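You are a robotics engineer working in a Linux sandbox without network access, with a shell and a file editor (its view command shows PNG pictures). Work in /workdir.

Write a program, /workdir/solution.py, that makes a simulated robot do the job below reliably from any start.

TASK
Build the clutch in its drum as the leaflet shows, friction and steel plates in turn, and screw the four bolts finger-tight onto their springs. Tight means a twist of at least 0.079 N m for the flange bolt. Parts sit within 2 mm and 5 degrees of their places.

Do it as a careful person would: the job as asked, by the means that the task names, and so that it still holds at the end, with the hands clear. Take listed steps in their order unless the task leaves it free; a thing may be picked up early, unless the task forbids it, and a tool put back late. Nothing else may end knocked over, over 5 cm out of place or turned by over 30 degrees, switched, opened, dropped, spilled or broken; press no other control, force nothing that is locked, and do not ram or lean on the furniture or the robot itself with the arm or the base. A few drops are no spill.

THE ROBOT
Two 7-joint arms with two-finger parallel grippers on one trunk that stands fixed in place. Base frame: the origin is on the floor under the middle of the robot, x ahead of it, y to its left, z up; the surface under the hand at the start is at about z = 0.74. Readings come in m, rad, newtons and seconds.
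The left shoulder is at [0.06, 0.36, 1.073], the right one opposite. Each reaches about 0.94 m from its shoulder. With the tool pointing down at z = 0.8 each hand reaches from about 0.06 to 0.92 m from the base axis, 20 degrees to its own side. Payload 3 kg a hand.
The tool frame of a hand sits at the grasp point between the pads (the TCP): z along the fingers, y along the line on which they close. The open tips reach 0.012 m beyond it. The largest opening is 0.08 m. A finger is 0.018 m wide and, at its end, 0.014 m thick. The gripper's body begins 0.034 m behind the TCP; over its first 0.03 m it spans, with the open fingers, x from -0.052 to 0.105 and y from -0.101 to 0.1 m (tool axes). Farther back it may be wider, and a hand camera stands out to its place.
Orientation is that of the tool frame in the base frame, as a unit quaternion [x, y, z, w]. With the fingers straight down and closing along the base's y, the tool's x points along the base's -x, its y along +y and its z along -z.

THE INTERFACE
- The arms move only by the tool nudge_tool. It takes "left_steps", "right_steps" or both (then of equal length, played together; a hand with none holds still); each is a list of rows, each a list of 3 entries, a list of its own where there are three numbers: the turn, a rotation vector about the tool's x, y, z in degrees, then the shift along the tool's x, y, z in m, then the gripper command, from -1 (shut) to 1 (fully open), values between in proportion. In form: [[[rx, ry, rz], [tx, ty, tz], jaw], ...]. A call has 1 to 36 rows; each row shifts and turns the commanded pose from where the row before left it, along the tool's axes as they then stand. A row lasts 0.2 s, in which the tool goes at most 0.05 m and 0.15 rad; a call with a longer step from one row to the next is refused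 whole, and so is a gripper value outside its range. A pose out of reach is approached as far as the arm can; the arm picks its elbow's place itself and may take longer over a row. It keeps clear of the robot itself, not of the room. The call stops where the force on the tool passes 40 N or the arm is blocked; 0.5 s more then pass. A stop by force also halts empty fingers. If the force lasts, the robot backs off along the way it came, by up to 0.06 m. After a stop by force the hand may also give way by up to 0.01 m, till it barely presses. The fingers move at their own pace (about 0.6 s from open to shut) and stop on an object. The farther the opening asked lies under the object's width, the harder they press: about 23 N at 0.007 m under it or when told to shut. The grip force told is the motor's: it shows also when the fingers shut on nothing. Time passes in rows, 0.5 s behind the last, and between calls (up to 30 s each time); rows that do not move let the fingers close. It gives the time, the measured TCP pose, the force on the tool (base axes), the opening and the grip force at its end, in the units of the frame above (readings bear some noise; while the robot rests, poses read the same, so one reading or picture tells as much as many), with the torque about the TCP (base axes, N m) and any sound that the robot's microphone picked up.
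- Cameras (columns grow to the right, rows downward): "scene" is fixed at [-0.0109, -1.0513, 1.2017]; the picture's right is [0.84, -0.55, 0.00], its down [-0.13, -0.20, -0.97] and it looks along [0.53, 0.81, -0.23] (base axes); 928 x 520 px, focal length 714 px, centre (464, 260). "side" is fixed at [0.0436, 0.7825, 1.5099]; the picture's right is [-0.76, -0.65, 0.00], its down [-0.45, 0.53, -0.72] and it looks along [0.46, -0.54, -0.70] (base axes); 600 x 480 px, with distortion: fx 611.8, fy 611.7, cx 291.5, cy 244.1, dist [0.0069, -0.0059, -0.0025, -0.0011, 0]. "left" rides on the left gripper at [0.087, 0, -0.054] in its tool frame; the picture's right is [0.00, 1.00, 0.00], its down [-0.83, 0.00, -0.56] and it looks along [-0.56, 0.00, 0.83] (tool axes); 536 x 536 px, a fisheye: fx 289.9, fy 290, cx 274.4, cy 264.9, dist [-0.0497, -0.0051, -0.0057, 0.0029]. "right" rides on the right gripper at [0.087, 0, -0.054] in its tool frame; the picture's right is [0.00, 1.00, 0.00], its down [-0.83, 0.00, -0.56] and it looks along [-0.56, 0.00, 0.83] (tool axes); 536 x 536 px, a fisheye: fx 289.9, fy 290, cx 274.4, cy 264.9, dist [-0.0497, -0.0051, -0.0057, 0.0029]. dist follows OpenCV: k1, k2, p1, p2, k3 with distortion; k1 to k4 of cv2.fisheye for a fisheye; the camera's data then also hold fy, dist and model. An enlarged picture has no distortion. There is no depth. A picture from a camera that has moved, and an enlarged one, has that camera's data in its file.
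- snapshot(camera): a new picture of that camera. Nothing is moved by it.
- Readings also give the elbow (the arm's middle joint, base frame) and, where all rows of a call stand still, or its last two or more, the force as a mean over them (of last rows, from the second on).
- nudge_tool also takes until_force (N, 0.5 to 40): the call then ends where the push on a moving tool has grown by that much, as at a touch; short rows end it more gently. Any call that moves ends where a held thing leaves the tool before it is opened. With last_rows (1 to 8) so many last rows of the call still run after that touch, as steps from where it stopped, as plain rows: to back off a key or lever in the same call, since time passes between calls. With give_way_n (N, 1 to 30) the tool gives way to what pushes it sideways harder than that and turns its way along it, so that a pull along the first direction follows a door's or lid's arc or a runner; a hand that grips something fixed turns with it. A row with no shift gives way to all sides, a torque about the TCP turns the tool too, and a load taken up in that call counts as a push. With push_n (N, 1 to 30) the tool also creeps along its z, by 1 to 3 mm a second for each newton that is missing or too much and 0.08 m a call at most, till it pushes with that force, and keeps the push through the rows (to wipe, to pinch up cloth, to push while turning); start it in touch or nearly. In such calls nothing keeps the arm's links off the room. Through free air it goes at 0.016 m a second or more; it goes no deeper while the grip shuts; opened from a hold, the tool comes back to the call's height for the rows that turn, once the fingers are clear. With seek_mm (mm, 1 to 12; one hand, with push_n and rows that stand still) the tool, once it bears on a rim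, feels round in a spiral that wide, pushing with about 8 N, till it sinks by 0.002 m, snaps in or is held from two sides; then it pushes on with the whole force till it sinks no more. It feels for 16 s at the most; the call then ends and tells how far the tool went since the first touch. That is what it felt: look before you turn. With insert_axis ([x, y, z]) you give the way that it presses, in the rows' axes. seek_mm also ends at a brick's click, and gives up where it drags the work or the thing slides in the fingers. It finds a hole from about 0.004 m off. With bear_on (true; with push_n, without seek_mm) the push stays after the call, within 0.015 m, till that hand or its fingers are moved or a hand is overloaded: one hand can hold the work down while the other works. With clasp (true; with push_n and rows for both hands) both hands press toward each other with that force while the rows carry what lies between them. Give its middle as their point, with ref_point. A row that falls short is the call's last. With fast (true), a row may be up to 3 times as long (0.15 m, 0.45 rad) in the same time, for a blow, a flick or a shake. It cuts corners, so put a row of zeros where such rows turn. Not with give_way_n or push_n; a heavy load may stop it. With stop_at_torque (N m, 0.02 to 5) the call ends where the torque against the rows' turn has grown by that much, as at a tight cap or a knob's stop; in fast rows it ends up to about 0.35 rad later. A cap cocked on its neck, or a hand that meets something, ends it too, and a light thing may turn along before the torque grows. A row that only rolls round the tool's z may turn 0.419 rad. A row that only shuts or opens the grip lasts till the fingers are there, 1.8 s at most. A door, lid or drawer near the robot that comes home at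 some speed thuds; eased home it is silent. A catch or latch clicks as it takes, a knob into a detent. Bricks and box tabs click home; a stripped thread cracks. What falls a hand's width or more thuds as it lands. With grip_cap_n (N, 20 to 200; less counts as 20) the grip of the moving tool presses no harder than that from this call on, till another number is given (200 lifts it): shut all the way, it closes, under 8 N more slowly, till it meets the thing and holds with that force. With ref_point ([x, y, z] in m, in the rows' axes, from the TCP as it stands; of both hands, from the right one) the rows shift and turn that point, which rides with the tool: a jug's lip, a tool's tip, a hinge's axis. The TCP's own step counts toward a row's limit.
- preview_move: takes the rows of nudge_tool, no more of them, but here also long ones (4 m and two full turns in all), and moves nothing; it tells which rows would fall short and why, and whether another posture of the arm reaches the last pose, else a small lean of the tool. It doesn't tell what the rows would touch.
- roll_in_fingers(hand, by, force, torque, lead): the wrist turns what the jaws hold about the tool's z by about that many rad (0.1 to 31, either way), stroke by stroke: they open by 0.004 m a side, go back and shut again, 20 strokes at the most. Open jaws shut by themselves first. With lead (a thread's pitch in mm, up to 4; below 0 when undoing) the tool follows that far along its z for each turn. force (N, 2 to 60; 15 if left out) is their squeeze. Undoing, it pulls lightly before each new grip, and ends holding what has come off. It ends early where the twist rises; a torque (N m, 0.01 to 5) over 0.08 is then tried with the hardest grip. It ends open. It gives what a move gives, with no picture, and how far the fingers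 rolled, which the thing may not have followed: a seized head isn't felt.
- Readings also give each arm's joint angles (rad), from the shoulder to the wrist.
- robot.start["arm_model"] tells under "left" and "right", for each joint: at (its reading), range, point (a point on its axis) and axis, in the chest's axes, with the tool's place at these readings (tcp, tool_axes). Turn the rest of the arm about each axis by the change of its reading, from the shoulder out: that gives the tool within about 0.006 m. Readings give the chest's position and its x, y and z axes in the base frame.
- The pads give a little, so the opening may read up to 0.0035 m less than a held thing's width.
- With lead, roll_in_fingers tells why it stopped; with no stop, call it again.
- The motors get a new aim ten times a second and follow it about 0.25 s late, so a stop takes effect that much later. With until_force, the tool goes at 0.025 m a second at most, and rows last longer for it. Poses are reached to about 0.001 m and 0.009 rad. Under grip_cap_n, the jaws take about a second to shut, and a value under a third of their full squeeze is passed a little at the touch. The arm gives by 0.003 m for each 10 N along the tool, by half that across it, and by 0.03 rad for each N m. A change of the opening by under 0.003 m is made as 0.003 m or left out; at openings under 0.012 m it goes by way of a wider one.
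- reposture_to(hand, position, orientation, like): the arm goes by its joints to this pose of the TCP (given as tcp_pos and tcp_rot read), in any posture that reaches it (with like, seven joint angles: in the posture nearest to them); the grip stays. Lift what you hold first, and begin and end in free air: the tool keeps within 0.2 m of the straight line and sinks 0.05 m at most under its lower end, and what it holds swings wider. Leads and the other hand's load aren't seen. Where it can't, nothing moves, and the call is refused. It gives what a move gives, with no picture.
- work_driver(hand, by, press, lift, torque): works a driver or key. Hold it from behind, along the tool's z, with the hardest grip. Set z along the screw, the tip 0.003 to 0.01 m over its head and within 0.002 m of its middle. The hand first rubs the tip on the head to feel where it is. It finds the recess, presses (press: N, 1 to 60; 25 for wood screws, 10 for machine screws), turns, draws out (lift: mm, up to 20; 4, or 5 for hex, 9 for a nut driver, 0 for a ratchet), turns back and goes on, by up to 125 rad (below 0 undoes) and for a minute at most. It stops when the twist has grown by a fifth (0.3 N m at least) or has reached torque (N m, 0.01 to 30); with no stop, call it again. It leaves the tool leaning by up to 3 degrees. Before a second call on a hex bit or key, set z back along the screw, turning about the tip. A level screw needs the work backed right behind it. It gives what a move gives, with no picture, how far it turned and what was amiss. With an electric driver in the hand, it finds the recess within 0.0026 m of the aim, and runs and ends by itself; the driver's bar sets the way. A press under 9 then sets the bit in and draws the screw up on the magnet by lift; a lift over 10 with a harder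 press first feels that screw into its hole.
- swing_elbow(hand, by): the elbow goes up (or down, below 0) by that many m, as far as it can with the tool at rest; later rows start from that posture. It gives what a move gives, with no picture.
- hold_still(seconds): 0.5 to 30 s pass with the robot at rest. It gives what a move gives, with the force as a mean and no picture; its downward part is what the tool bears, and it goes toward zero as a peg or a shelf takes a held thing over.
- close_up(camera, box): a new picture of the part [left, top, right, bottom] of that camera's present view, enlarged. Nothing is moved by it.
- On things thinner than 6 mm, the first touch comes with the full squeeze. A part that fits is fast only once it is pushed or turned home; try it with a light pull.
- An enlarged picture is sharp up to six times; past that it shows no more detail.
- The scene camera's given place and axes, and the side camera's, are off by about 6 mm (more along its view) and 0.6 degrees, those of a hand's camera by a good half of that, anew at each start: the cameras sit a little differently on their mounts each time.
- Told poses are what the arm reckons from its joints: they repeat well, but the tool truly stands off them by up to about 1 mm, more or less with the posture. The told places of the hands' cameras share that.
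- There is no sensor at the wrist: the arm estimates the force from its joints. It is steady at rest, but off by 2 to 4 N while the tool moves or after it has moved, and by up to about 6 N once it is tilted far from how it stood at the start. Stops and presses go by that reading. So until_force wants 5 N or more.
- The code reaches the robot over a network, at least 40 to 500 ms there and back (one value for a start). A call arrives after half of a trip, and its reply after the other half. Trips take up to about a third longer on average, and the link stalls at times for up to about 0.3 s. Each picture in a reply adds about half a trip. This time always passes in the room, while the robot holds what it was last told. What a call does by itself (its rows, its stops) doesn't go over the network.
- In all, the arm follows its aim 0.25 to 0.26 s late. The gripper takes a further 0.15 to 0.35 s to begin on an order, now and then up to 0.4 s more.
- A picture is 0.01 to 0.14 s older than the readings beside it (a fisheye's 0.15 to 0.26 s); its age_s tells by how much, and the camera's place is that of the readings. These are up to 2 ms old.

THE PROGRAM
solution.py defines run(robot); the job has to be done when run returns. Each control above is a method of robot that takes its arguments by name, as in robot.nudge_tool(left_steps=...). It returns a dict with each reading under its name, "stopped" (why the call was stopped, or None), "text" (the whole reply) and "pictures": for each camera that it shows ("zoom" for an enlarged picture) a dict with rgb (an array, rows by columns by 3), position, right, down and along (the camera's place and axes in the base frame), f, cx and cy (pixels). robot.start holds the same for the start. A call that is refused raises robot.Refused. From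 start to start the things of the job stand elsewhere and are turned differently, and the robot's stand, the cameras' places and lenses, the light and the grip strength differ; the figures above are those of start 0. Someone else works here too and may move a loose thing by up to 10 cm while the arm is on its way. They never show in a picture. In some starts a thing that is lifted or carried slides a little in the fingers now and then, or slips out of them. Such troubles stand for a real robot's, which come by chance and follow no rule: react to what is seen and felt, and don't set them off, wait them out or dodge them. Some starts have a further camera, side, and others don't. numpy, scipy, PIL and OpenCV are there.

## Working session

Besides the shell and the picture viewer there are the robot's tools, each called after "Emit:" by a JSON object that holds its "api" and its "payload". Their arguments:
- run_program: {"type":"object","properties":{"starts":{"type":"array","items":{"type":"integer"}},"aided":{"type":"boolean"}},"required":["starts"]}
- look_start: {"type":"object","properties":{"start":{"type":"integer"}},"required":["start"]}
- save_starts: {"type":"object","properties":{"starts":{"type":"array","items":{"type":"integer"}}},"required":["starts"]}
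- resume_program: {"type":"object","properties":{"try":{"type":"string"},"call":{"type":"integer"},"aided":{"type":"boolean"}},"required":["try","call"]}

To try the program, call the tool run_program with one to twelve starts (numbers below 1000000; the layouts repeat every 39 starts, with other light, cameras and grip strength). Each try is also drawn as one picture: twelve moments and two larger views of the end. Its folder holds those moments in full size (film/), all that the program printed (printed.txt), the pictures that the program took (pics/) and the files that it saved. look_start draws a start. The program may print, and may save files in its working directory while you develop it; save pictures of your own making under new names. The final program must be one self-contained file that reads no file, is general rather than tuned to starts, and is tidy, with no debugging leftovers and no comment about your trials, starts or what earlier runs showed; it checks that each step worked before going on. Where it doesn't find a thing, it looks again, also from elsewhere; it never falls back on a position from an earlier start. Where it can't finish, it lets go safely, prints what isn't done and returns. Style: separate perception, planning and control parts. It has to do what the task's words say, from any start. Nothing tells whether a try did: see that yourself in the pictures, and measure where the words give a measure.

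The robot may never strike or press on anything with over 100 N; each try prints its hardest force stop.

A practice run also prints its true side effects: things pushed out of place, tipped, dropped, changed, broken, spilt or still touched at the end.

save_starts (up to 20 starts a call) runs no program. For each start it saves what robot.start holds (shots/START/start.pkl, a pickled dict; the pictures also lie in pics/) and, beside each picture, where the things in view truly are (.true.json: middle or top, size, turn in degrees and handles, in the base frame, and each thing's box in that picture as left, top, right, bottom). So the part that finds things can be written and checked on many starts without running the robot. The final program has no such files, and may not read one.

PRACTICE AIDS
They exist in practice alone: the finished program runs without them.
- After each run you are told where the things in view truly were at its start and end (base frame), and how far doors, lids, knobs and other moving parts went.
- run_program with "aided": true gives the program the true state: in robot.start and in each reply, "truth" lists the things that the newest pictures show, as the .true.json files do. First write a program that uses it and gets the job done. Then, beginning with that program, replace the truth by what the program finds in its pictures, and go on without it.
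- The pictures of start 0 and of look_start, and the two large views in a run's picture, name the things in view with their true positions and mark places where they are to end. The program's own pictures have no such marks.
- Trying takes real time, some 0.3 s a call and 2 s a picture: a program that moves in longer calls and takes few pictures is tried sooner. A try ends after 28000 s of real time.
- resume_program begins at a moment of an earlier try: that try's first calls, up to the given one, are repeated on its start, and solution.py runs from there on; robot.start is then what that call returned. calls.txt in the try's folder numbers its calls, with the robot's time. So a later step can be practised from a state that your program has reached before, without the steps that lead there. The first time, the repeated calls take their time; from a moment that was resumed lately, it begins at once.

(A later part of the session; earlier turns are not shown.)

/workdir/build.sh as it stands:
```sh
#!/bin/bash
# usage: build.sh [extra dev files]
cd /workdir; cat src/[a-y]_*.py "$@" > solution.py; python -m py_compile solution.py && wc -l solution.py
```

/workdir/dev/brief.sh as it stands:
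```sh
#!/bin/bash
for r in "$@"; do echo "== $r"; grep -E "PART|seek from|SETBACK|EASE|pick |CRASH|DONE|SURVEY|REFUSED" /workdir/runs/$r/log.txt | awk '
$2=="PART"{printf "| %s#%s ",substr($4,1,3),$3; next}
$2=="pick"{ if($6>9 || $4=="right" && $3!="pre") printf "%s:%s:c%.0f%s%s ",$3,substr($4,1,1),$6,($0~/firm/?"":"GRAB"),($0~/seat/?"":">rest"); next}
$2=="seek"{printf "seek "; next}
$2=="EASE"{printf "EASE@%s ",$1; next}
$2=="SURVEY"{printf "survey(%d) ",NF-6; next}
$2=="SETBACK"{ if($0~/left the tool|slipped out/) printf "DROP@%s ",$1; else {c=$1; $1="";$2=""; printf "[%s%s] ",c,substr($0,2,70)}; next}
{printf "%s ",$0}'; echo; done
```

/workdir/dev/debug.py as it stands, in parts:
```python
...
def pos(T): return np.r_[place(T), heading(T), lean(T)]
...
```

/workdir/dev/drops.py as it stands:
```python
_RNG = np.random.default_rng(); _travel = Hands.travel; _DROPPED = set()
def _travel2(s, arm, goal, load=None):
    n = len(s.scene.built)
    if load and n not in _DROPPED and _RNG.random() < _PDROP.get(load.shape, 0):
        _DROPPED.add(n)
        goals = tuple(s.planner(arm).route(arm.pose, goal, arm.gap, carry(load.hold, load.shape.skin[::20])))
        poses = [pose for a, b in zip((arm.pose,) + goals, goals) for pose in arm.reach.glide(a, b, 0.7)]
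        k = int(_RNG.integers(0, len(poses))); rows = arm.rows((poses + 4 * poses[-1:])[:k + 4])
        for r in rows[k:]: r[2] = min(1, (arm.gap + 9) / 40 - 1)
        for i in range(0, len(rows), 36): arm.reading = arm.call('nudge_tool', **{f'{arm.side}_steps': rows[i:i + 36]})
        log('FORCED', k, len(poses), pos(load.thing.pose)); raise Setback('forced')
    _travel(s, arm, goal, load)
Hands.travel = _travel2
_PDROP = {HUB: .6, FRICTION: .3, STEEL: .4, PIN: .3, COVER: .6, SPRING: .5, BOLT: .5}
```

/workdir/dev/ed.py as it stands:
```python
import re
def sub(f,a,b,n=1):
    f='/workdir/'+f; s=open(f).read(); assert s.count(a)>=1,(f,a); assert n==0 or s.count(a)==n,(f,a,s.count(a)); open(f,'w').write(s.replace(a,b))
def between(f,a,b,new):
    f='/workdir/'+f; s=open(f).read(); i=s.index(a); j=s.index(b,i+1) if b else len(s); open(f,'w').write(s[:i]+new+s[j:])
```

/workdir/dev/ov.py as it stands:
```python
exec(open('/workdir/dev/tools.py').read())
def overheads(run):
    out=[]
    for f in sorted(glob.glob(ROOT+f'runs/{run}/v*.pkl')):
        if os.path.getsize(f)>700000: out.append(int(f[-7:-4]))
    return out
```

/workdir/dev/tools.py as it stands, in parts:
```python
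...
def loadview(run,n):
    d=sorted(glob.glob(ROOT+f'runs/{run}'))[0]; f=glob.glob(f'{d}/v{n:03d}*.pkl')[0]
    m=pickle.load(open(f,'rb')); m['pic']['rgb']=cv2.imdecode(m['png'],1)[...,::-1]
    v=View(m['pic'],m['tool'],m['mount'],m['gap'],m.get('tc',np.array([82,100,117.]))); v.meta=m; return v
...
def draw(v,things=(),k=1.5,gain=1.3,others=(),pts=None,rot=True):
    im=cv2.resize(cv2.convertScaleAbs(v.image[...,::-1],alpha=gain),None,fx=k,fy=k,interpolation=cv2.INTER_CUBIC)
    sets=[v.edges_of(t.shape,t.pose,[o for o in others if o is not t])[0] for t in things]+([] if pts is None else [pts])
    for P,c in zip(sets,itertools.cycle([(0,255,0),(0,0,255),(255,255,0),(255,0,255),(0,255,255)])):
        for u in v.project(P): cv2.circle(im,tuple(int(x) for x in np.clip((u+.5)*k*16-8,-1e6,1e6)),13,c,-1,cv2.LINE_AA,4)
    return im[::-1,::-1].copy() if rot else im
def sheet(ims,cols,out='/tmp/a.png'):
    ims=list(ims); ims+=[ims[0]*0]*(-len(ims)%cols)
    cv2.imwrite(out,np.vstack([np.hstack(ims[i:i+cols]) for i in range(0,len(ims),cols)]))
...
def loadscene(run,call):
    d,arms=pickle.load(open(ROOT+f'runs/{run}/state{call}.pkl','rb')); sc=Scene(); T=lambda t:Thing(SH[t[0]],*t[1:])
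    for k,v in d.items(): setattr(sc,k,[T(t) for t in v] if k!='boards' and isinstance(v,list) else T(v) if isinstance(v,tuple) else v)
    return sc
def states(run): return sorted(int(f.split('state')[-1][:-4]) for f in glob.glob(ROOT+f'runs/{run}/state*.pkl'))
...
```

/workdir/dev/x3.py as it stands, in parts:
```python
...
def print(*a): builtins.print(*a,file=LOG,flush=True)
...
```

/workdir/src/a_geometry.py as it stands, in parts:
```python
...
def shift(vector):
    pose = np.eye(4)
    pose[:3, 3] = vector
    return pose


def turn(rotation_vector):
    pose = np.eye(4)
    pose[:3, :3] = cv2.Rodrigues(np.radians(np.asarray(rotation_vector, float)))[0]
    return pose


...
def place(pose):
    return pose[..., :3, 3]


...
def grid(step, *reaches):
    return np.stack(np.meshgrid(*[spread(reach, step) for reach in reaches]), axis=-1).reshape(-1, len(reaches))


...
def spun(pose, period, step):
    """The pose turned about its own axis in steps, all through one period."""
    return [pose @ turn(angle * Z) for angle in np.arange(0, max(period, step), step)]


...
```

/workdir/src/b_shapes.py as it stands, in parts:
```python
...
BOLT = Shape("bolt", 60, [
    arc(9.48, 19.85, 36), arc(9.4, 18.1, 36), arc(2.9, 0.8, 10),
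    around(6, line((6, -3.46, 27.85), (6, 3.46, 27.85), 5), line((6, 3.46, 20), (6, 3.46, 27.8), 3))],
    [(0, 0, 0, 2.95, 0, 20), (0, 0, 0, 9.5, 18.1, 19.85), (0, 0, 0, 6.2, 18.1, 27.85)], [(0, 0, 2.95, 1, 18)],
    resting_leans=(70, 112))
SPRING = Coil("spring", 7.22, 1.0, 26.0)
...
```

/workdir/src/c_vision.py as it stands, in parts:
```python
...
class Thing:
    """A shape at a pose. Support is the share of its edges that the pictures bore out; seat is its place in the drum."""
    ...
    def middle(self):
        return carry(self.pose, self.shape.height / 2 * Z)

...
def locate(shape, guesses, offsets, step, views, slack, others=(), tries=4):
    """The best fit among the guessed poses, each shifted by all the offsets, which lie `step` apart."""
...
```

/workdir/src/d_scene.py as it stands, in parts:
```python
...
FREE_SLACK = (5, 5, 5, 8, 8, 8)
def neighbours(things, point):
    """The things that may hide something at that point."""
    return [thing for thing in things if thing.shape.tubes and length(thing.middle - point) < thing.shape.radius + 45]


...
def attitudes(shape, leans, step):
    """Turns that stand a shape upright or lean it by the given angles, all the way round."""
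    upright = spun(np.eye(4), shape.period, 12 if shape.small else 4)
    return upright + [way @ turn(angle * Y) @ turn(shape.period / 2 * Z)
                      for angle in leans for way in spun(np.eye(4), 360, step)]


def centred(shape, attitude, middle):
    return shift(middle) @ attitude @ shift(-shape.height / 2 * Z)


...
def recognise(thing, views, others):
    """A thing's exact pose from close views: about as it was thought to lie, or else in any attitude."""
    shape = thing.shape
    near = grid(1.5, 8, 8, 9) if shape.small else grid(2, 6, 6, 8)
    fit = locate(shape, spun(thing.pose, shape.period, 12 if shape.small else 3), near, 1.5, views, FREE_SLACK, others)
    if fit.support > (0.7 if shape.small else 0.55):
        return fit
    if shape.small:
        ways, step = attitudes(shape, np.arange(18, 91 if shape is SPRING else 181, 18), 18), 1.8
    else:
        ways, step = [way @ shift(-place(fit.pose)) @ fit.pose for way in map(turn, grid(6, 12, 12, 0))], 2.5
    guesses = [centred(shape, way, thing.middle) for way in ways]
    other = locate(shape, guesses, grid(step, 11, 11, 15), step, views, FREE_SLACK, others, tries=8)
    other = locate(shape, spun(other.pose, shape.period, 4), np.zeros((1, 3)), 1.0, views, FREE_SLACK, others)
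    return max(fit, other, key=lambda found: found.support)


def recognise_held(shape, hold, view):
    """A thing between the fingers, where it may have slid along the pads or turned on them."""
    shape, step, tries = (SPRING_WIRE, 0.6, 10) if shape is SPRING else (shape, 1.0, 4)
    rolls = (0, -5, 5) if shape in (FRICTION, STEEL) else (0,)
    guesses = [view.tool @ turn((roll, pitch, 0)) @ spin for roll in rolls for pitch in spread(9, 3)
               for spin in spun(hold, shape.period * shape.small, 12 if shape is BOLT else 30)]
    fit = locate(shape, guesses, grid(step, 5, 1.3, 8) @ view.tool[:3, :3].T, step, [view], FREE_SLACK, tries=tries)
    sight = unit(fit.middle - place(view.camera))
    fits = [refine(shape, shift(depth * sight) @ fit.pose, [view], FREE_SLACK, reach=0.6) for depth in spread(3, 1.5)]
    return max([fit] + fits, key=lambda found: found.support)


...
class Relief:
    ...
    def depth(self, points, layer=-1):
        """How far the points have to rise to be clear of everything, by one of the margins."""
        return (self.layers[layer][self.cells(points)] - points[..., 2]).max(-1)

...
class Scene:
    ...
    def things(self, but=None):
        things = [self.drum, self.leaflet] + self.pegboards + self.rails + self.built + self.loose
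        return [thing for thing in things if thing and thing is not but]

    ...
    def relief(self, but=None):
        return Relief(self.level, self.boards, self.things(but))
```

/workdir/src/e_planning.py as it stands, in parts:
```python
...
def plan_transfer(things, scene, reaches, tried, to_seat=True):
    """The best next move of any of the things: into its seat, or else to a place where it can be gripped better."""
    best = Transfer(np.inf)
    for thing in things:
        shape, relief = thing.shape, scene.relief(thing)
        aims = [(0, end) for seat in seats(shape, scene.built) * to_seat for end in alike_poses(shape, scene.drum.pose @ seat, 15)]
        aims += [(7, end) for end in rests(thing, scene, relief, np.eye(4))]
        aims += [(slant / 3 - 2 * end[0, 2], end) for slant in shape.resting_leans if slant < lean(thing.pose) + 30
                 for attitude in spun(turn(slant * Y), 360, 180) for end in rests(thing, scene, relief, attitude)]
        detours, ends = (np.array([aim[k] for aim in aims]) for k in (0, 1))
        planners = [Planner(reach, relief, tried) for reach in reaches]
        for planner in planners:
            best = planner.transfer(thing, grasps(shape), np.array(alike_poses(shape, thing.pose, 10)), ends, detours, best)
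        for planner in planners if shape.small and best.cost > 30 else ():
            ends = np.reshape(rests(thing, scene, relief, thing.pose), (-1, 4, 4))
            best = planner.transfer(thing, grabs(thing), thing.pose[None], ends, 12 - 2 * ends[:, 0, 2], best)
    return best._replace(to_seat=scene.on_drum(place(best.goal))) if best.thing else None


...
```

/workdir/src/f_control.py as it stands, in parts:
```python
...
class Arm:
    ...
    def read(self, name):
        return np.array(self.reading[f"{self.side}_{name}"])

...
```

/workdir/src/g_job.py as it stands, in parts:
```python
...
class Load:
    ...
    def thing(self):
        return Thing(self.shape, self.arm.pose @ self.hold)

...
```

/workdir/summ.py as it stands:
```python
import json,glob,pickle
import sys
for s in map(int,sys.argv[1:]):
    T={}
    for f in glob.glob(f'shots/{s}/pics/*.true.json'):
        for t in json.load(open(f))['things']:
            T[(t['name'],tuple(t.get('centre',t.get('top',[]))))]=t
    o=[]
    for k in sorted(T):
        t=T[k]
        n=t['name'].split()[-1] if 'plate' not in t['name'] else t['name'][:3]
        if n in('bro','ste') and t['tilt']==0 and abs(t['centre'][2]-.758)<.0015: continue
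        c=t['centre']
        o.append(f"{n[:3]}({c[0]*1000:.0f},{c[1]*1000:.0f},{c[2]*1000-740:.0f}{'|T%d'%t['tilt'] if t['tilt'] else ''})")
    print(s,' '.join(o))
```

```bash
cd /workdir && dev/brief.sh 021_start13 021_start9 021_start37; grep -n -A14 "pick bol.*cost 2" runs/021_start13/log.txt | cut -c1-200 | head -70
```

```text
== 021_start13
survey(18) | hub#0 | fri#1 | ste#2 | fri#3 | ste#4 | fri#5 | ste#6 ste:l:c10 | fri#7 | lif#8 | pre#9 pre:r:c11>rest | spr#10 | spr#11 | spr#12 | spr#13 spr:l:c10 | bol#14 | bol#15 | bol#16 | bol#17 c543 DONE left 0 t 1414.20 
== 021_start9
survey(18) | hub#0 DROP@c70 survey(18) | hub#0 | fri#1 | ste#2 | fri#3 | ste#4 ste:r:c6 | fri#5 | ste#6 ste:r:c9 DROP@c271 survey(12) | ste#6 EASE@c342 | fri#7 | lif#8 | pre#9 | spr#10 spr:l:c37GRAB>rest spr:l:c11 | spr#11 | spr#12 | spr#13 | bol#14 | bol#15 | bol#16 seek | bol#17 c667 DONE left 0 t 1696.60 
== 021_start37
survey(18) | hub#0 spr:l:c31GRAB>rest | fri#1 | ste#2 EASE@c152 | fri#3 DROP@c176 survey(15) | fri#3 | ste#4 EASE@c340 | fri#5 | ste#6 ste:r:c11>rest EASE@c426 | fri#7 | lif#8 | pre#9 pre:r:c10>rest DROP@c499 survey(9) | pre#9 | spr#10 spr:l:c11 [c567 the spring has moved] survey(8) | spr#10 spr:l:c10 | spr#11 | spr#12 | spr#13 | bol#14 | bol#15 DROP@c740 survey(3) | bol#15 | bol#16 bol:l:c11 | bol#17 bol:l:c26GRAB>rest bol:l:c17 c898 DONE left 0 t 2281.10 
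```

```bash
cd /workdir && grep -E "SURVEY" runs/021_start13/log.txt | tr ' ' '\n' | grep bol; grep -E "PART 1[4-7]|fit .* bolt|pick bol" runs/021_start13/log.txt | cut -c1-170 | head -40; grep -E "fit .* bolt" runs/021_start10/log.txt | cut -c1-170 | head; python summ.py 10 13 | cut -c1-900
```

```text
bol(535,305,L1,0.71)
bol(505,157,L1,0.66)
bol(683,150,L1,0.63)
bol(623,61,L162,0.51)
c61     fit 123 bolt [37, 38] (623.1 61.0 740.9 49.4 3.6) s 0.38 err(-0.5 5.3 2.8) T39
c61     fit 124 bolt [37, 38] (620.5 64.4 775.9 -39.1 162.6) s 0.51 err(-0.6 5.7 10.6) T39
c61     fit 125 bolt [37, 38] (620.8 64.8 775.5 -28.0 161.6) s 0.51 err(-0.5 5.7 10.3) T39
c431 PART 14 bolt t 1129.70 cpu 160.18
c435     fit 211 bolt [131, 132] (533.7 305.6 739.9 46.2 0.6) s 0.71 
c435   pick bol left cost 0.51 grasp 0.00 w 12 firm seat (533.4 305.8 772.5 16.2 0.6) -> (777.6 218.8 850.7 -0.2 0.0)
c437     fit 212 bolt [133] (533.8 305.6 739.6 46.2 0.2) s 0.87 
c444     fit 213 bolt [134] (778.0 219.2 840.2 29.8 1.7) s 0.81 
c457     fit 215 bolt [136, 137] (777.9 218.6 818.0 30.1 0.6) s 0.63 
c457 PART 15 bolt t 1189.80 cpu 168.10
c461     fit 216 bolt [138, 139] (505.6 157.9 739.3 7.0 0.7) s 0.78 err(-0.2 -0.1 -0.8) T0
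c461   pick bol left cost 1.00 grasp 0.00 w 12 firm seat (506.0 157.9 772.0 -23.0 0.7) -> (815.7 180.5 850.7 -0.2 0.0)
c463     fit 217 bolt [140] (505.2 158.0 740.0 6.3 0.5) s 0.87 err(-0.7 -0.0 -0.1) T0
c471     fit 218 bolt [141] (816.5 180.3 839.2 29.6 1.5) s 0.88 err(0.3 -0.4 -0.8) T2
c484     fit 220 bolt [143, 144] (816.6 180.2 818.1 29.2 0.5) s 0.69 err(-0.4 -0.7 -0.0) T0
c484 PART 16 bolt t 1253.60 cpu 174.79
c488     fit 221 bolt [145, 146] (682.9 150.4 748.5 -1.6 0.2) s 0.81 
c488   pick bol left cost 0.65 grasp 0.00 w 12 firm seat (682.8 150.3 781.2 28.4 0.2) -> (777.5 180.6 850.7 -0.2 0.0)
c490     fit 222 bolt [147] (682.9 150.0 748.9 -2.1 0.1) s 0.87 
c496     fit 223 bolt [148] (777.4 180.5 840.9 29.6 0.5) s 0.82 
c509     fit 225 bolt [150, 151] (777.9 180.5 817.9 29.3 0.5) s 0.77 
c509 PART 17 bolt t 1309.70 cpu 182.29
c513     fit 226 bolt [152, 153] (621.4 64.6 774.4 12.8 161.0) s 0.55 err(-0.1 5.3 9.3) T39
c513     fit 227 bolt [152, 153] (621.4 47.7 740.0 103.1 34.5) s 0.50 err(-0.2 0.4 -0.5) T39
c513     fit 228 bolt [152, 153] (621.6 47.2 740.0 143.9 36.0) s 0.62 err(-0.2 0.2 -0.8) T39
c513   pick bol left cost 7.27 grasp 2.30 w 12 firm seat (624.8 66.4 767.9 -79.7 26.8) -> (815.5 218.0 852.1 -120.2 10.0)
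c520     fit 229 bolt [155] (814.8 217.6 839.3 -86.7 1.4) s 0.76 err(0.6 -1.6 0.2) T3
c540     fit 231 bolt [157, 158] (816.9 218.5 817.3 -89.7 0.6) s 0.69 err(-0.2 -0.4 -0.7) T0
c57     fit 108 bolt [35, 36] (618.3 51.4 738.4 53.1 3.6) s 0.35 err(-1.3 4.8 0.3) T39
c57     fit 109 bolt [35, 36] (617.8 56.5 773.4 -55.2 159.4) s 0.52 err(-1.0 5.6 8.4) T39
c57     fit 110 bolt [35, 36] (617.8 56.6 773.7 -45.0 159.6) s 0.54 err(-1.0 5.7 8.7) T39
c61     fit 111 bolt [37, 38] (807.6 147.6 747.8 41.0 0.8) s 0.77 err(-0.2 0.6 -0.3) T0
c69     fit 112 bolt [40] (379.0 -99.4 766.0 9.4 1.3) s 0.90 err(-0.2 -0.2 -0.0) T1
c123     fit 199 bolt [66, 67] (616.6 50.8 739.6 32.6 0.7) s 0.32 err(-2.2 4.8 1.6) T39
c123     fit 200 bolt [66, 67] (614.9 56.0 773.4 -46.0 159.0) s 0.51 err(-1.9 5.5 8.4) T39
c123     fit 201 bolt [66, 67] (614.9 56.3 773.5 1.3 158.4) s 0.51 err(-1.9 5.6 8.6) T39
c202     fit 312 bolt [103, 104] (617.5 50.9 738.6 63.7 0.5) s 0.36 err(-1.6 4.8 0.5) T39
c202     fit 313 bolt [103, 104] (619.0 37.8 740.5 119.9 38.7) s 0.57 err(-0.7 0.5 -0.6) T39
10 spr(424,35,13) spr(624,171,22) spr(681,258,21) spr(706,133,21) bol(619,46,12|T39) bol(808,147,22) pin(799,274,21) hub(528,276,23) web(780,-214,20)
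13 spr(472,265,13) spr(507,-59,13) spr(676,106,22) spr(861,80,13) bol(506,158,14) bol(623,55,12|T39) pin(529,257,13) hub(627,282,23) web(832,-203,20)
```

```bash
cd /workdir && python - <<'EOF'
exec(open('/workdir/dev/ed.py').read())
f='src/e_planning.py'
sub(f,'''        for planner in planners if shape.small and best.cost > 30 else ():
''','''        in_the_open = relief.depth(grid(5, 40, 40, 0) + (*thing.middle[:2], relief.level + 1)) < 0
        for planner in planners if shape.small and best.cost > (60 if in_the_open else 30) else ():
''')
f='src/d_scene.py'
between(f,'    if shape.small:\n        ways, step','def recognise_held','''    if shape.small:
        slants = np.arange(18, 91 if shape is SPRING else 181, 18)
        groups, step = [attitudes(shape, slants[first:first + 3], 18) for first in range(0, len(slants), 3)], 1.8
    else:
        groups, step = [[way @ shift(-place(fit.pose)) @ fit.pose for way in map(turn, grid(6, 12, 12, 0))]], 2.5
    for ways in groups:
        guesses = [centred(shape, way, thing.middle) for way in ways]
        rough = locate(shape, guesses, grid(step, 11, 11, 15), step, views, FREE_SLACK, others, tries=6)
        other = locate(shape, spun(rough.pose, shape.period, 4), grid(1, 1, 1, 1), 1, views, FREE_SLACK, others)
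        fit = max(fit, other, key=lambda found: found.support)
    return fit


''')
EOF
cat > /tmp/t4.py <<'EOF'
exec(open('/workdir/dev/ov.py').read())
ims=[]
for run,ns,p in (('021_start13',(37,38),(623,61,741)),('021_start13',(152,153),(623,61,741)),('021_start10',(35,36),(618,51,738)),('021_start10',(66,67),(618,51,738)),('021_start10',(103,104),(618,51,738))):
    sc=loadscene(run,states(run)[0]); vs=[loadview(run,n) for n in ns]; t=time.time()
    th=Thing(BOLT,shift(p)); oth=[o for o in neighbours(sc.things(),th.middle) if o.shape is not BOLT]
    f=recognise(th,vs,oth); print(run,pos(f.pose),f.support,time.time()-t)
    ims+=[cv2.resize(draw(v,[f],1.5),(380,380)) for v in vs]
sheet(ims,4)
EOF
python /tmp/t4.py
```

```text
021_start13 [622.09  46.41 740.83 144.54  39.03] 0.8397453982484961 8.333943367004395
021_start13 [624.27  48.69 740.17 146.54  31.96] 0.5859399814218551 8.662566900253296
021_start10 [619.12  37.64 740.51 154.55  39.09] 0.818064645837005 12.712098360061646
021_start10 [619.1   37.64 740.47 154.    39.16] 0.8009280528812666 13.625893831253052
021_start10 [ 621.5    43.57  738.4  -142.73   23.2 ] 0.5437724030793534 10.068280696868896
```

View /tmp/a.png

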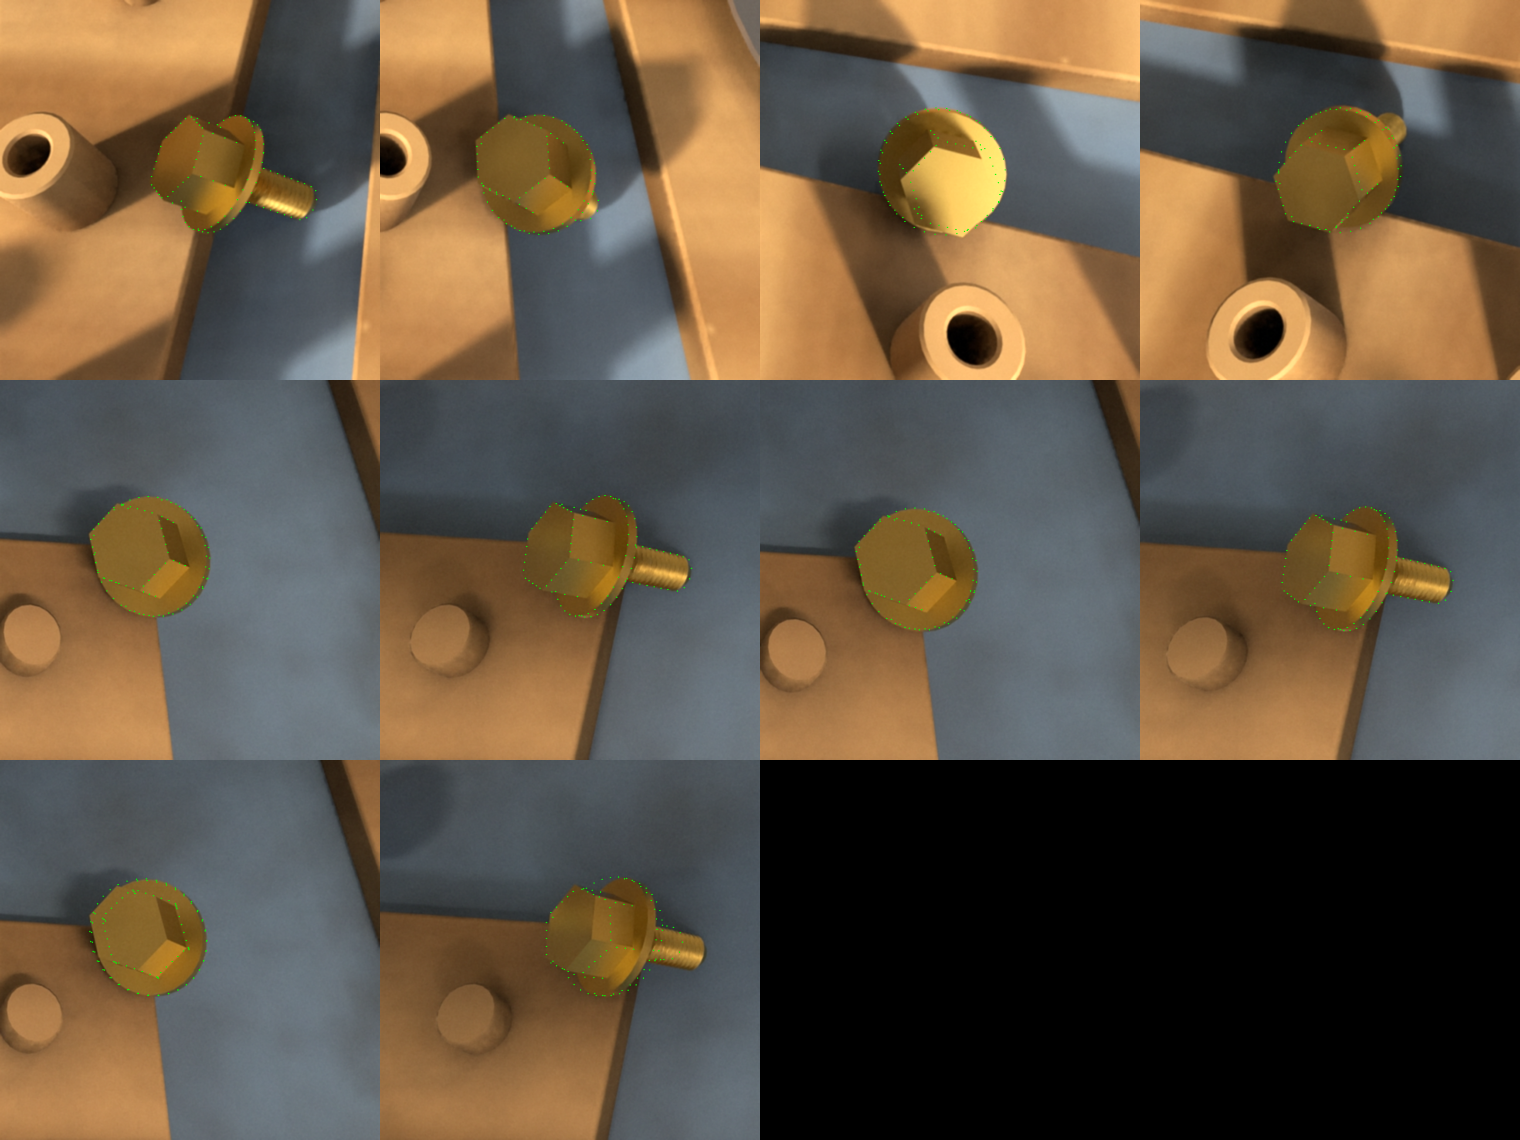

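```bash
cd /workdir && python - <<'EOF'
exec(open('/workdir/dev/ed.py').read())
f='src/d_scene.py'
between(f,'def recognise(','def recognise_held','''def recognise(thing, views, others):
    """A thing's exact pose from close views: about as it was thought to lie, or else in any attitude."""
    def better(fit, ways, middle, offsets, step):
        if fit.support > (0.7 if shape.small else 0.55):
            return fit
        rough = locate(shape, [centred(shape, way, middle) for way in ways], offsets, step, views, FREE_SLACK, others, tries=6)
        fine = locate(shape, spun(rough.pose, shape.period, 4), grid(1, 1, 1, 1), 1, views, FREE_SLACK, others)
        return max(fit, fine, key=lambda found: found.support)

    shape = thing.shape
    near = grid(1.5, 8, 8, 9) if shape.small else grid(2, 6, 6, 8)
    best = locate(shape, spun(thing.pose, shape.period, 12 if shape.small else 3), near, 1.5, views, FREE_SLACK, others)
    for slant in range(18, 91 if shape is SPRING else 181, 36) if shape.small else ():
        ways = [spin for way in attitudes(shape, (slant, slant + 18), 18) for spin in spun(way, shape.period, 20)]
        best = better(best, ways, thing.middle, grid(1.8, 11, 11, 15), 1.8)
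    ways = [shift(-place(best.pose)) @ best.pose @ turn(way) for way in grid(6, 12, 12, 0)]
    step = 1 if shape.small else 2.5
    return better(best, ways, best.middle, step * grid(1, 4, 4, 6), step)


''')
EOF
python /tmp/t4.py
```

```text
021_start13 [ 622.1    46.41  740.83 -155.45   39.02] 0.8386993581900362 6.798403024673462
021_start13 [622.38  46.23 740.63 145.16  38.69] 0.7195149653306434 8.99632453918457
021_start10 [ 619.11   37.61  740.53 -145.49   39.16] 0.8195519289371224 9.70583963394165
021_start10 [619.09  37.63 740.49 155.19  39.18] 0.7970017025308174 7.190564393997192
021_start10 [618.97  37.68 740.51 154.72  39.15] 0.8418209285502667 9.398424863815308
```

```bash
cd /workdir && sed -i 's/^_PDROP = .*/_PDROP = {HUB: .4, FRICTION: .2, STEEL: .25, PIN: .15, COVER: .4, SPRING: .25, BOLT: .25}/' dev/drops.py && echo "Job.PATIENCE = 6" >> dev/drops.py && ./build.sh dev/debug.py dev/drops.py && df -h /workdir | tail -1 && du -sh runs
```

```text
1928 solution.py
/dev/vda        252G  5.4G   76G   7% /
3.7G	runs
```

Emit:
{"api": "run_program", "payload": {"starts": [43,49,50,54,59,19,32,33], "aided": true}}

```text
start 43: the program ran to its end; ended at 2954 s after 1105 calls; force stops 0; side effects: none; picture: runs/022_start43/film.png
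truly, at the start (base frame, m): splined hub middle [0.575, 0.175, 0.763], turned -78.0 degrees; brown friction plate middle [0.606, 0.331, 0.758], turned -90.0 degrees; steel plate middle [0.597, -0.136, 0.758], turned -85.0 degrees; brown friction plate middle [0.606, 0.479, 0.758], turned -76.0 degrees; steel plate middle [0.596, -0.277, 0.758], turned -75.0 degrees; brown friction plate middle [0.758, 0.331, 0.758], turned -62.0 degrees; steel plate middle [0.749, -0.138, 0.758], turned -66.0 degrees; brown friction plate middle [0.758, 0.479, 0.758], turned -48.0 degrees; webbed pressure plate middle [0.78, -0.35, 0.759], turned 17.0 degrees; lifter pin middle [0.812, -0.017, 0.747], turned -86.0 degrees; blue spring middle [0.444, 0.172, 0.753], turned -154.0 degrees; blue spring middle [0.423, -0.091, 0.753], turned 130.0 degrees; blue spring middle [0.799, -0.028, 0.753], turned 177.0 degrees; blue spring middle [0.404, 0.059, 0.753], turned -96.0 degrees; flange bolt middle [0.493, -0.058, 0.754], turned 138.0 degrees; flange bolt middle [0.68, -0.023, 0.754], turned 128.0 degrees
truly, at the end (base frame, m): splined hub middle [0.598, 0.07, 0.782], turned 49.0 degrees; brown friction plate middle [0.606, 0.331, 0.758], turned -90.0 degrees; steel plate middle [0.597, -0.136, 0.758], turned -85.0 degrees; brown friction plate middle [0.606, 0.479, 0.758], turned -76.0 degrees; steel plate middle [0.596, -0.277, 0.758], turned -75.0 degrees; brown friction plate middle [0.758, 0.331, 0.758], turned -62.0 degrees; steel plate middle [0.749, -0.138, 0.758], turned -66.0 degrees; brown friction plate middle [0.758, 0.479, 0.758], turned -48.0 degrees; webbed pressure plate middle [0.78, -0.35, 0.759], turned 17.0 degrees; lifter pin middle [0.812, -0.017,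 0.747], turned -86.0 degrees; blue spring middle [0.444, 0.172, 0.753], turned -154.0 degrees; blue spring middle [0.423, -0.091, 0.753], turned 130.0 degrees; blue spring middle [0.799, -0.028, 0.753], turned 177.0 degrees; blue spring middle [0.404, 0.059, 0.753], turned -96.0 degrees; flange bolt middle [0.493, -0.058, 0.754], turned 138.0 degrees; flange bolt middle [0.68, -0.023, 0.754], turned 128.0 degrees
Setback: forced.
Setback: a hub is nowhere to be seen.
Setback: a hub is nowhere to be seen.
Setback: a hub is nowhere to be seen.
Setback: a hub is nowhere to be seen.
Setback: a hub is nowhere to be seen.
Not fitted: hub, friction plate, steel plate, friction plate, steel plate, friction plate, steel plate, friction plate, lifter pin, pressure plate, spring, spring, spring, spring, bolt, bolt, bolt, bolt.

start 49: the program ran to its end; ended at 2152 s after 655 calls; force stops 0; side effects: none; picture: runs/022_start49/film.png
truly, at the start (base frame, m): splined hub middle [0.528, 0.276, 0.763], turned -83.0 degrees; brown friction plate middle [0.584, 0.471, 0.758], turned -98.0 degrees; steel plate middle [0.601, -0.068, 0.758], turned -84.0 degrees; brown friction plate middle [0.604, 0.617, 0.758], turned -84.0 degrees; steel plate middle [0.602, -0.208, 0.758], turned -75.0 degrees; brown friction plate middle [0.735, 0.45, 0.758], turned -70.0 degrees; steel plate middle [0.753, -0.067, 0.758], turned -65.0 degrees; brown friction plate middle [0.755, 0.596, 0.758], turned -56.0 degrees; webbed pressure plate middle [0.78, -0.214, 0.76], turned 80.0 degrees; lifter pin middle [0.799, 0.274, 0.761], turned -72.0 degrees; blue spring middle [0.681, 0.258, 0.761], turned 27.0 degrees; blue spring middle [0.706, 0.133, 0.761], turned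 -28.0 degrees; blue spring middle [0.424, 0.035, 0.753], turned -81.0 degrees; blue spring middle [0.624, 0.171, 0.762], turned -37.0 degrees; flange bolt middle [0.619, 0.046, 0.752], turned -175.0 degrees; flange bolt middle [0.808, 0.147, 0.762], turned -110.0 degrees
truly, at the end (base frame, m): splined hub middle [0.747, 0.2, 0.797], turned -1.0 degrees; brown friction plate middle [0.747, 0.2, 0.779], turned 180.0 degrees; steel plate middle [0.747, 0.2, 0.782], turned 0.0 degrees; brown friction plate middle [0.747, 0.2, 0.793], turned -1.0 degrees; steel plate middle [0.747, 0.2, 0.791], turned 29.0 degrees; brown friction plate middle [0.747, 0.2, 0.784], turned -136.0 degrees; steel plate middle [0.747, 0.2, 0.786], turned 30.0 degrees; brown friction plate middle [0.747, 0.2, 0.788], turned -135.0 degrees; webbed pressure plate middle [0.746, 0.2, 0.806], turned 89.0 degrees; lifter pin middle [0.747, 0.2, 0.804], turned -102.0 degrees; blue spring middle [0.766, 0.219, 0.817], turned 45.0 degrees; blue spring middle [0.765, 0.18, 0.817], turned 0.0 degrees; blue spring middle [0.728, 0.219, 0.817], turned -83.0 degrees; blue spring middle [0.727, 0.181, 0.817], turned -35.0 degrees; flange bolt middle [0.766, 0.219, 0.826], turned -129.0 degrees; flange bolt middle [0.727, 0.181, 0.826], turned -142.0 degrees
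Setback: the spring has moved.
Setback: forced.
Setback: forced.
Setback: forced.
The clutch is built and its four bolts are tight.

start 50: the program ran to its end; ended at 3133 s after 964 calls; force stops 0; side effects: none; picture: runs/022_start50/film.png
truly, at the start (base frame, m): splined hub middle [0.617, 0.269, 0.763], turned -178.0 degrees; brown friction plate middle [0.649, 0.434, 0.758], turned -91.0 degrees; steel plate middle [0.641, -0.04, 0.758], turned -87.0 degrees; brown friction plate middle [0.652, 0.582, 0.758], turned -77.0 degrees; steel plate middle [0.636, -0.18, 0.758], turned -77.0 degrees; brown friction plate middle [0.801, 0.431, 0.758], turned -63.0 degrees; steel plate middle [0.793, -0.045, 0.758], turned -67.0 degrees; brown friction plate middle [0.804, 0.579, 0.758], turned -49.0 degrees; webbed pressure plate middle [0.782, -0.273, 0.758], turned 165.0 degrees; lifter pin middle [0.697, 0.118, 0.75], turned 129.0 degrees; blue spring middle [0.506, 0.128, 0.753], turned 31.0 degrees; blue spring middle [0.834, 0.127, 0.761], turned 11.0 degrees; blue spring middle [0.743, 0.304, 0.753], turned 152.0 degrees; blue spring middle [0.804, 0.306, 0.748], turned 1.0 degrees; flange bolt middle [0.716, 0.197, 0.762], turned -11.0 degrees; flange bolt middle [0.544, 0.403, 0.754], turned -48.0 degrees
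truly, at the end (base frame, m): splined hub middle [0.797, 0.2, 0.797], turned 179.0 degrees; brown friction plate middle [0.797, 0.2, 0.779], turned -1.0 degrees; steel plate middle [0.796, 0.201, 0.782], turned -1.0 degrees; brown friction plate middle [0.797, 0.2, 0.788], turned 0.0 degrees; steel plate middle [0.797, 0.2, 0.791], turned -30.0 degrees; brown friction plate middle [0.797, 0.2, 0.793], turned -135.0 degrees; steel plate middle [0.797, 0.2, 0.786], turned 29.0 degrees; brown friction plate middle [0.797, 0.2, 0.784], turned -135.0 degrees; webbed pressure plate middle [0.797, 0.2, 0.806], turned 88.0 degrees; lifter pin middle [0.797, 0.2, 0.804], turned -30.0 degrees; blue spring middle [0.777, 0.181, 0.817], turned 29.0 degrees; blue spring middle [0.815, 0.18, 0.817], turned -102.0 degrees; blue spring middle [0.816, 0.218, 0.817], turned -178.0 degrees; blue spring middle [0.778, 0.22, 0.817], turned -145.0 degrees; flange bolt middle [0.816, 0.181, 0.826], turned 6.0 degrees; flange bolt middle [0.778, 0.219, 0.826], turned -134.0 degrees
Setback: forced.
Setback: forced.
Setback: the spring cannot be brought to the drum.
Setback: forced.
Setback: forced.
The clutch is built and its four bolts are tight.

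start 54: the program ran to its end; ended at 4383 s after 1325 calls; force stops 0; side effects: none; picture: runs/022_start54/film.png
truly, at the start (base frame, m): splined hub middle [0.555, 0.184, 0.763], turned -84.0 degrees; brown friction plate middle [0.644, 0.339, 0.758], turned -83.0 degrees; steel plate middle [0.64, -0.161, 0.758], turned -84.0 degrees; brown friction plate middle [0.626, 0.486, 0.758], turned -69.0 degrees; steel plate middle [0.643, -0.302, 0.758], turned -74.0 degrees; brown friction plate middle [0.795, 0.358, 0.758], turned -55.0 degrees; steel plate middle [0.791, -0.158, 0.758], turned -64.0 degrees; brown friction plate middle [0.776, 0.505, 0.758], turned -41.0 degrees; webbed pressure plate middle [0.797, -0.367, 0.76], turned -29.0 degrees; lifter pin middle [0.586, 0.052, 0.762], turned -15.0 degrees; blue spring middle [0.544, 0.059, 0.753], turned -33.0 degrees; blue spring middle [0.854, -0.038, 0.753], turned -158.0 degrees; blue spring middle [0.558, -0.048, 0.748], turned 155.0 degrees; blue spring middle [0.5, 0.073, 0.753], turned -179.0 degrees; flange bolt middle [0.773, 0.003, 0.754], turned -178.0 degrees; flange bolt middle [0.845, 0.166, 0.762], turned -34.0 degrees
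truly, at the end (base frame, m): splined hub middle [0.797, 0.1, 0.797], turned -90.0 degrees; brown friction plate middle [0.797, 0.1, 0.779], turned 0.0 degrees; steel plate middle [0.797, 0.1, 0.782], turned -91.0 degrees; brown friction plate middle [0.797, 0.1, 0.784], turned 0.0 degrees; steel plate middle [0.797, 0.1, 0.791], turned -1.0 degrees; brown friction plate middle [0.797, 0.1, 0.793], turned -135.0 degrees; steel plate middle [0.797, 0.1, 0.786], turned -60.0 degrees; brown friction plate middle [0.797, 0.1, 0.788], turned 180.0 degrees; webbed pressure plate middle [0.797, 0.1, 0.806], turned -1.0 degrees; lifter pin middle [0.796, 0.1, 0.804], turned 65.0 degrees; blue spring middle [0.778, 0.081, 0.817], turned 63.0 degrees; blue spring middle [0.815, 0.081, 0.817], turned 164.0 degrees; blue spring middle [0.816, 0.119, 0.817], turned 77.0 degrees; blue spring middle [0.778, 0.119, 0.817], turned -179.0 degrees; flange bolt middle [0.777, 0.081, 0.826], turned -63.0 degrees; flange bolt middle [0.816, 0.081, 0.826], turned -42.0 degrees
Setback: forced.
Setback: forced.
Setback: a part slipped out of the left hand.
Setback: forced.
Setback: forced.
Setback: forced.
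Setback: forced.
Setback: forced.
Setback: a part slipped out of the left hand.
Setback: forced.
The clutch is built and its four bolts are tight.

start 59: the program ran to its end; ended at 3459 s after 1095 calls; force stops 0; side effects: none; picture: runs/022_start59/film.png
truly, at the start (base frame, m): splined hub middle [0.675, 0.275, 0.763], turned -78.0 degrees; brown friction plate middle [0.619, 0.489, 0.758], turned -107.0 degrees; steel plate middle [0.704, -0.039, 0.758], turned -85.0 degrees; brown friction plate middle [0.662, 0.63, 0.758], turned -93.0 degrees; steel plate middle [0.705, -0.18, 0.758], turned -75.0 degrees; brown friction plate middle [0.764, 0.444, 0.758], turned -79.0 degrees; steel plate middle [0.856, -0.039, 0.758], turned -65.0 degrees; brown friction plate middle [0.807, 0.586, 0.758], turned -65.0 degrees; webbed pressure plate middle [0.851, -0.231, 0.76], turned 95.0 degrees; lifter pin middle [0.561, 0.247, 0.753], turned 33.0 degrees; blue spring middle [0.473, 0.062, 0.753], turned 177.0 degrees; blue spring middle [0.861, 0.085, 0.753], turned 9.0 degrees; blue spring middle [0.546, 0.11, 0.753], turned -90.0 degrees; blue spring middle [0.912, 0.327, 0.753], turned -144.0 degrees; flange bolt middle [0.585, -0.134, 0.754], turned 130.0 degrees; flange bolt middle [0.71, 0.155, 0.763], turned 28.0 degrees
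truly, at the end (base frame, m): splined hub middle [0.847, 0.2, 0.797], turned -91.0 degrees; brown friction plate middle [0.847, 0.201, 0.779], turned 90.0 degrees; steel plate middle [0.846, 0.2, 0.782], turned -90.0 degrees; brown friction plate middle [0.847, 0.201, 0.793], turned 90.0 degrees; steel plate middle [0.847, 0.201, 0.786], turned 0.0 degrees; brown friction plate middle [0.847, 0.201, 0.784], turned -135.0 degrees; steel plate middle [0.847, 0.2, 0.791], turned -59.0 degrees; brown friction plate middle [0.847, 0.201, 0.788], turned -45.0 degrees; webbed pressure plate middle [0.846, 0.2, 0.806], turned -91.0 degrees; lifter pin middle [0.846, 0.201, 0.804], turned -18.0 degrees; blue spring middle [0.827, 0.22, 0.817], turned -152.0 degrees; blue spring middle [0.865, 0.18, 0.817], turned 9.0 degrees; blue spring middle [0.827, 0.182, 0.817], turned 44.0 degrees; blue spring middle [0.866, 0.219, 0.817], turned -167.0 degrees; flange bolt middle [0.827, 0.182, 0.826], turned 57.0 degrees; flange bolt middle [0.866, 0.219, 0.826], turned 63.0 degrees
Setback: forced.
Setback: forced.
Setback: forced.
Setback: a part slipped out of the left hand.
Setback: a part slipped out of the left hand.
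Setback: forced.
Setback: forced.
Setback: forced.
Setback: the fingers lost the bolt.
Setback: a part slipped out of the left hand.
Setback: forced.
The clutch is built and its four bolts are tight.

start 19: the program ran to its end; ended at 2820 s after 809 calls; force stops 0; side effects: none; picture: runs/022_start19/film.png
truly, at the start (base frame, m): splined hub middle [0.593, 0.235, 0.763], turned -87.0 degrees; brown friction plate middle [0.652, 0.403, 0.758], turned -86.0 degrees; steel plate middle [0.644, -0.076, 0.758], turned -86.0 degrees; brown friction plate middle [0.643, 0.55, 0.758], turned -72.0 degrees; steel plate middle [0.641, -0.217, 0.758], turned -76.0 degrees; brown friction plate middle [0.804, 0.412, 0.758], turned -58.0 degrees; steel plate middle [0.796, -0.08, 0.758], turned -66.0 degrees; brown friction plate middle [0.794, 0.56, 0.758], turned -44.0 degrees; webbed pressure plate middle [0.793, -0.22, 0.76], turned -71.0 degrees; lifter pin middle [0.737, 0.266, 0.753], turned -136.0 degrees; blue spring middle [0.478, 0.257, 0.753], turned -20.0 degrees; blue spring middle [0.504, 0.296, 0.753], turned -110.0 degrees; blue spring middle [0.75, 0.043, 0.748], turned -4.0 degrees; blue spring middle [0.556, 0.034, 0.762], turned 94.0 degrees; flange bolt middle [0.841, 0.238, 0.754], turned 162.0 degrees; flange bolt middle [0.525, -0.045, 0.754], turned 125.0 degrees
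truly, at the end (base frame, m): splined hub middle [0.797, 0.15, 0.797], turned -91.0 degrees; brown friction plate middle [0.797, 0.15, 0.779], turned 0.0 degrees; steel plate middle [0.797, 0.15, 0.782], turned 0.0 degrees; brown friction plate middle [0.797, 0.15, 0.788], turned 0.0 degrees; steel plate middle [0.797, 0.149, 0.786], turned 0.0 degrees; brown friction plate middle [0.797, 0.15, 0.793], turned -136.0 degrees; steel plate middle [0.797, 0.149, 0.791], turned 29.0 degrees; brown friction plate middle [0.797, 0.15, 0.784], turned 180.0 degrees; webbed pressure plate middle [0.797, 0.15, 0.806], turned -92.0 degrees; lifter pin middle [0.797, 0.15, 0.804], turned -108.0 degrees; blue spring middle [0.815, 0.13, 0.817], turned 127.0 degrees; blue spring middle [0.778, 0.131, 0.817], turned -110.0 degrees; blue spring middle [0.778, 0.169, 0.817], turned -72.0 degrees; blue spring middle [0.816, 0.168, 0.817], turned 72.0 degrees; flange bolt middle [0.816, 0.168, 0.826], turned 31.0 degrees; flange bolt middle [0.777, 0.131, 0.826], turned 89.0 degrees
Setback: forced.
Setback: forced.
Setback: forced.
Setback: forced.
The clutch is built and its four bolts are tight.

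start 32: the program ran to its end; ended at 3649 s after 885 calls; force stops 1, the hardest at 40 N; side effects: none; picture: runs/022_start32/film.png
truly, at the start (base frame, m): splined hub middle [0.564, 0.291, 0.763], turned -89.0 degrees; brown friction plate middle [0.596, 0.443, 0.758], turned -85.0 degrees; steel plate middle [0.606, -0.034, 0.758], turned -85.0 degrees; brown friction plate middle [0.585, 0.59, 0.758], turned -71.0 degrees; steel plate middle [0.606, -0.175, 0.758], turned -75.0 degrees; brown friction plate middle [0.748, 0.455, 0.758], turned -57.0 degrees; steel plate middle [0.758, -0.034, 0.758], turned -65.0 degrees; brown friction plate middle [0.736, 0.602, 0.758], turned -43.0 degrees; webbed pressure plate middle [0.811, -0.232, 0.758], turned -71.0 degrees; lifter pin middle [0.504, -0.059, 0.753], turned -44.0 degrees; blue spring middle [0.499, 0.056, 0.753], turned 112.0 degrees; blue spring middle [0.692, 0.306, 0.748], turned -1.0 degrees; blue spring middle [0.63, 0.172, 0.762], turned 62.0 degrees; blue spring middle [0.754, 0.082, 0.753], turned -163.0 degrees; flange bolt middle [0.641, 0.126, 0.754], turned -92.0 degrees; flange bolt middle [0.75, 0.276, 0.762], turned 97.0 degrees
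truly, at the end (base frame, m): splined hub middle [0.747, 0.2, 0.797], turned -92.0 degrees; brown friction plate middle [0.747, 0.201, 0.779], turned 0.0 degrees; steel plate middle [0.747, 0.2, 0.782], turned -1.0 degrees; brown friction plate middle [0.747, 0.2, 0.788], turned -1.0 degrees; steel plate middle [0.747, 0.2, 0.791], turned 0.0 degrees; brown friction plate middle [0.747, 0.2, 0.793], turned -135.0 degrees; steel plate middle [0.747, 0.2, 0.786], turned 30.0 degrees; brown friction plate middle [0.747, 0.201, 0.784], turned -135.0 degrees; webbed pressure plate middle [0.747, 0.2, 0.806], turned 178.0 degrees; lifter pin middle [0.747, 0.2, 0.804], turned -45.0 degrees; blue spring middle [0.727, 0.181, 0.817], turned 105.0 degrees; blue spring middle [0.728, 0.219, 0.817], turned 119.0 degrees; blue spring middle [0.767, 0.218, 0.817], turned 62.0 degrees; blue spring middle [0.765, 0.18, 0.817], turned -41.0 degrees; flange bolt middle [0.727, 0.182, 0.826], turned 153.0 degrees; flange bolt middle [0.766, 0.219, 0.826], turned -149.0 degrees
Setback: a part slipped out of the left hand.
Setback: a part slipped out of the left hand.
Setback: forced.
Setback: forced.
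Setback: forced.
Setback: the bolt did not get tight.
Setback: the fingers lost the bolt.
Setback: forced.
The clutch is built and its four bolts are tight.

start 33: the program ran to its end; ended at 2585 s after 794 calls; force stops 0; side effects: none; picture: runs/022_start33/film.png
truly, at the start (base frame, m): splined hub middle [0.625, 0.225, 0.763], turned -78.0 degrees; brown friction plate middle [0.638, 0.419, 0.758], turned -91.0 degrees; steel plate middle [0.636, -0.089, 0.758], turned -86.0 degrees; brown friction plate middle [0.639, 0.567, 0.758], turned -77.0 degrees; steel plate middle [0.634, -0.23, 0.758], turned -76.0 degrees; brown friction plate middle [0.79, 0.418, 0.758], turned -63.0 degrees; steel plate middle [0.788, -0.091, 0.758], turned -66.0 degrees; brown friction plate middle [0.791, 0.566, 0.758], turned -49.0 degrees; webbed pressure plate middle [0.786, -0.232, 0.76], turned -71.0 degrees; lifter pin middle [0.762, 0.254, 0.753], turned -141.0 degrees; blue spring middle [0.536, 0.178, 0.753], turned -10.0 degrees; blue spring middle [0.739, 0.206, 0.761], turned -20.0 degrees; blue spring middle [0.811, 0.257, 0.748], turned 2.0 degrees; blue spring middle [0.522, -0.017, 0.753], turned -57.0 degrees; flange bolt middle [0.715, 0.152, 0.762], turned -177.0 degrees; flange bolt middle [0.657, 0.067, 0.763], turned -135.0 degrees
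truly, at the end (base frame, m): splined hub middle [0.797, 0.15, 0.797], turned -1.0 degrees; brown friction plate middle [0.797, 0.15, 0.779], turned 0.0 degrees; steel plate middle [0.797, 0.15, 0.782], turned 0.0 degrees; brown friction plate middle [0.797, 0.15, 0.788], turned -1.0 degrees; steel plate middle [0.797, 0.15, 0.786], turned 29.0 degrees; brown friction plate middle [0.797, 0.15, 0.793], turned -135.0 degrees; steel plate middle [0.797, 0.149, 0.791], turned 30.0 degrees; brown friction plate middle [0.797, 0.15, 0.784], turned -135.0 degrees; webbed pressure plate middle [0.796, 0.15, 0.806], turned -91.0 degrees; lifter pin middle [0.797, 0.149, 0.804], turned -91.0 degrees; blue spring middle [0.778, 0.168, 0.817], turned -12.0 degrees; blue spring middle [0.815, 0.13, 0.817], turned 18.0 degrees; blue spring middle [0.815, 0.169, 0.817], turned -142.0 degrees; blue spring middle [0.777, 0.13, 0.817], turned -58.0 degrees; flange bolt middle [0.816, 0.169, 0.826], turned 160.0 degrees; flange bolt middle [0.777, 0.131, 0.826], turned 167.0 degrees
Setback: forced.
Setback: forced.
Setback: forced.
Setback: the pressure plate has moved.
The clutch is built and its four bolts are tight.
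```

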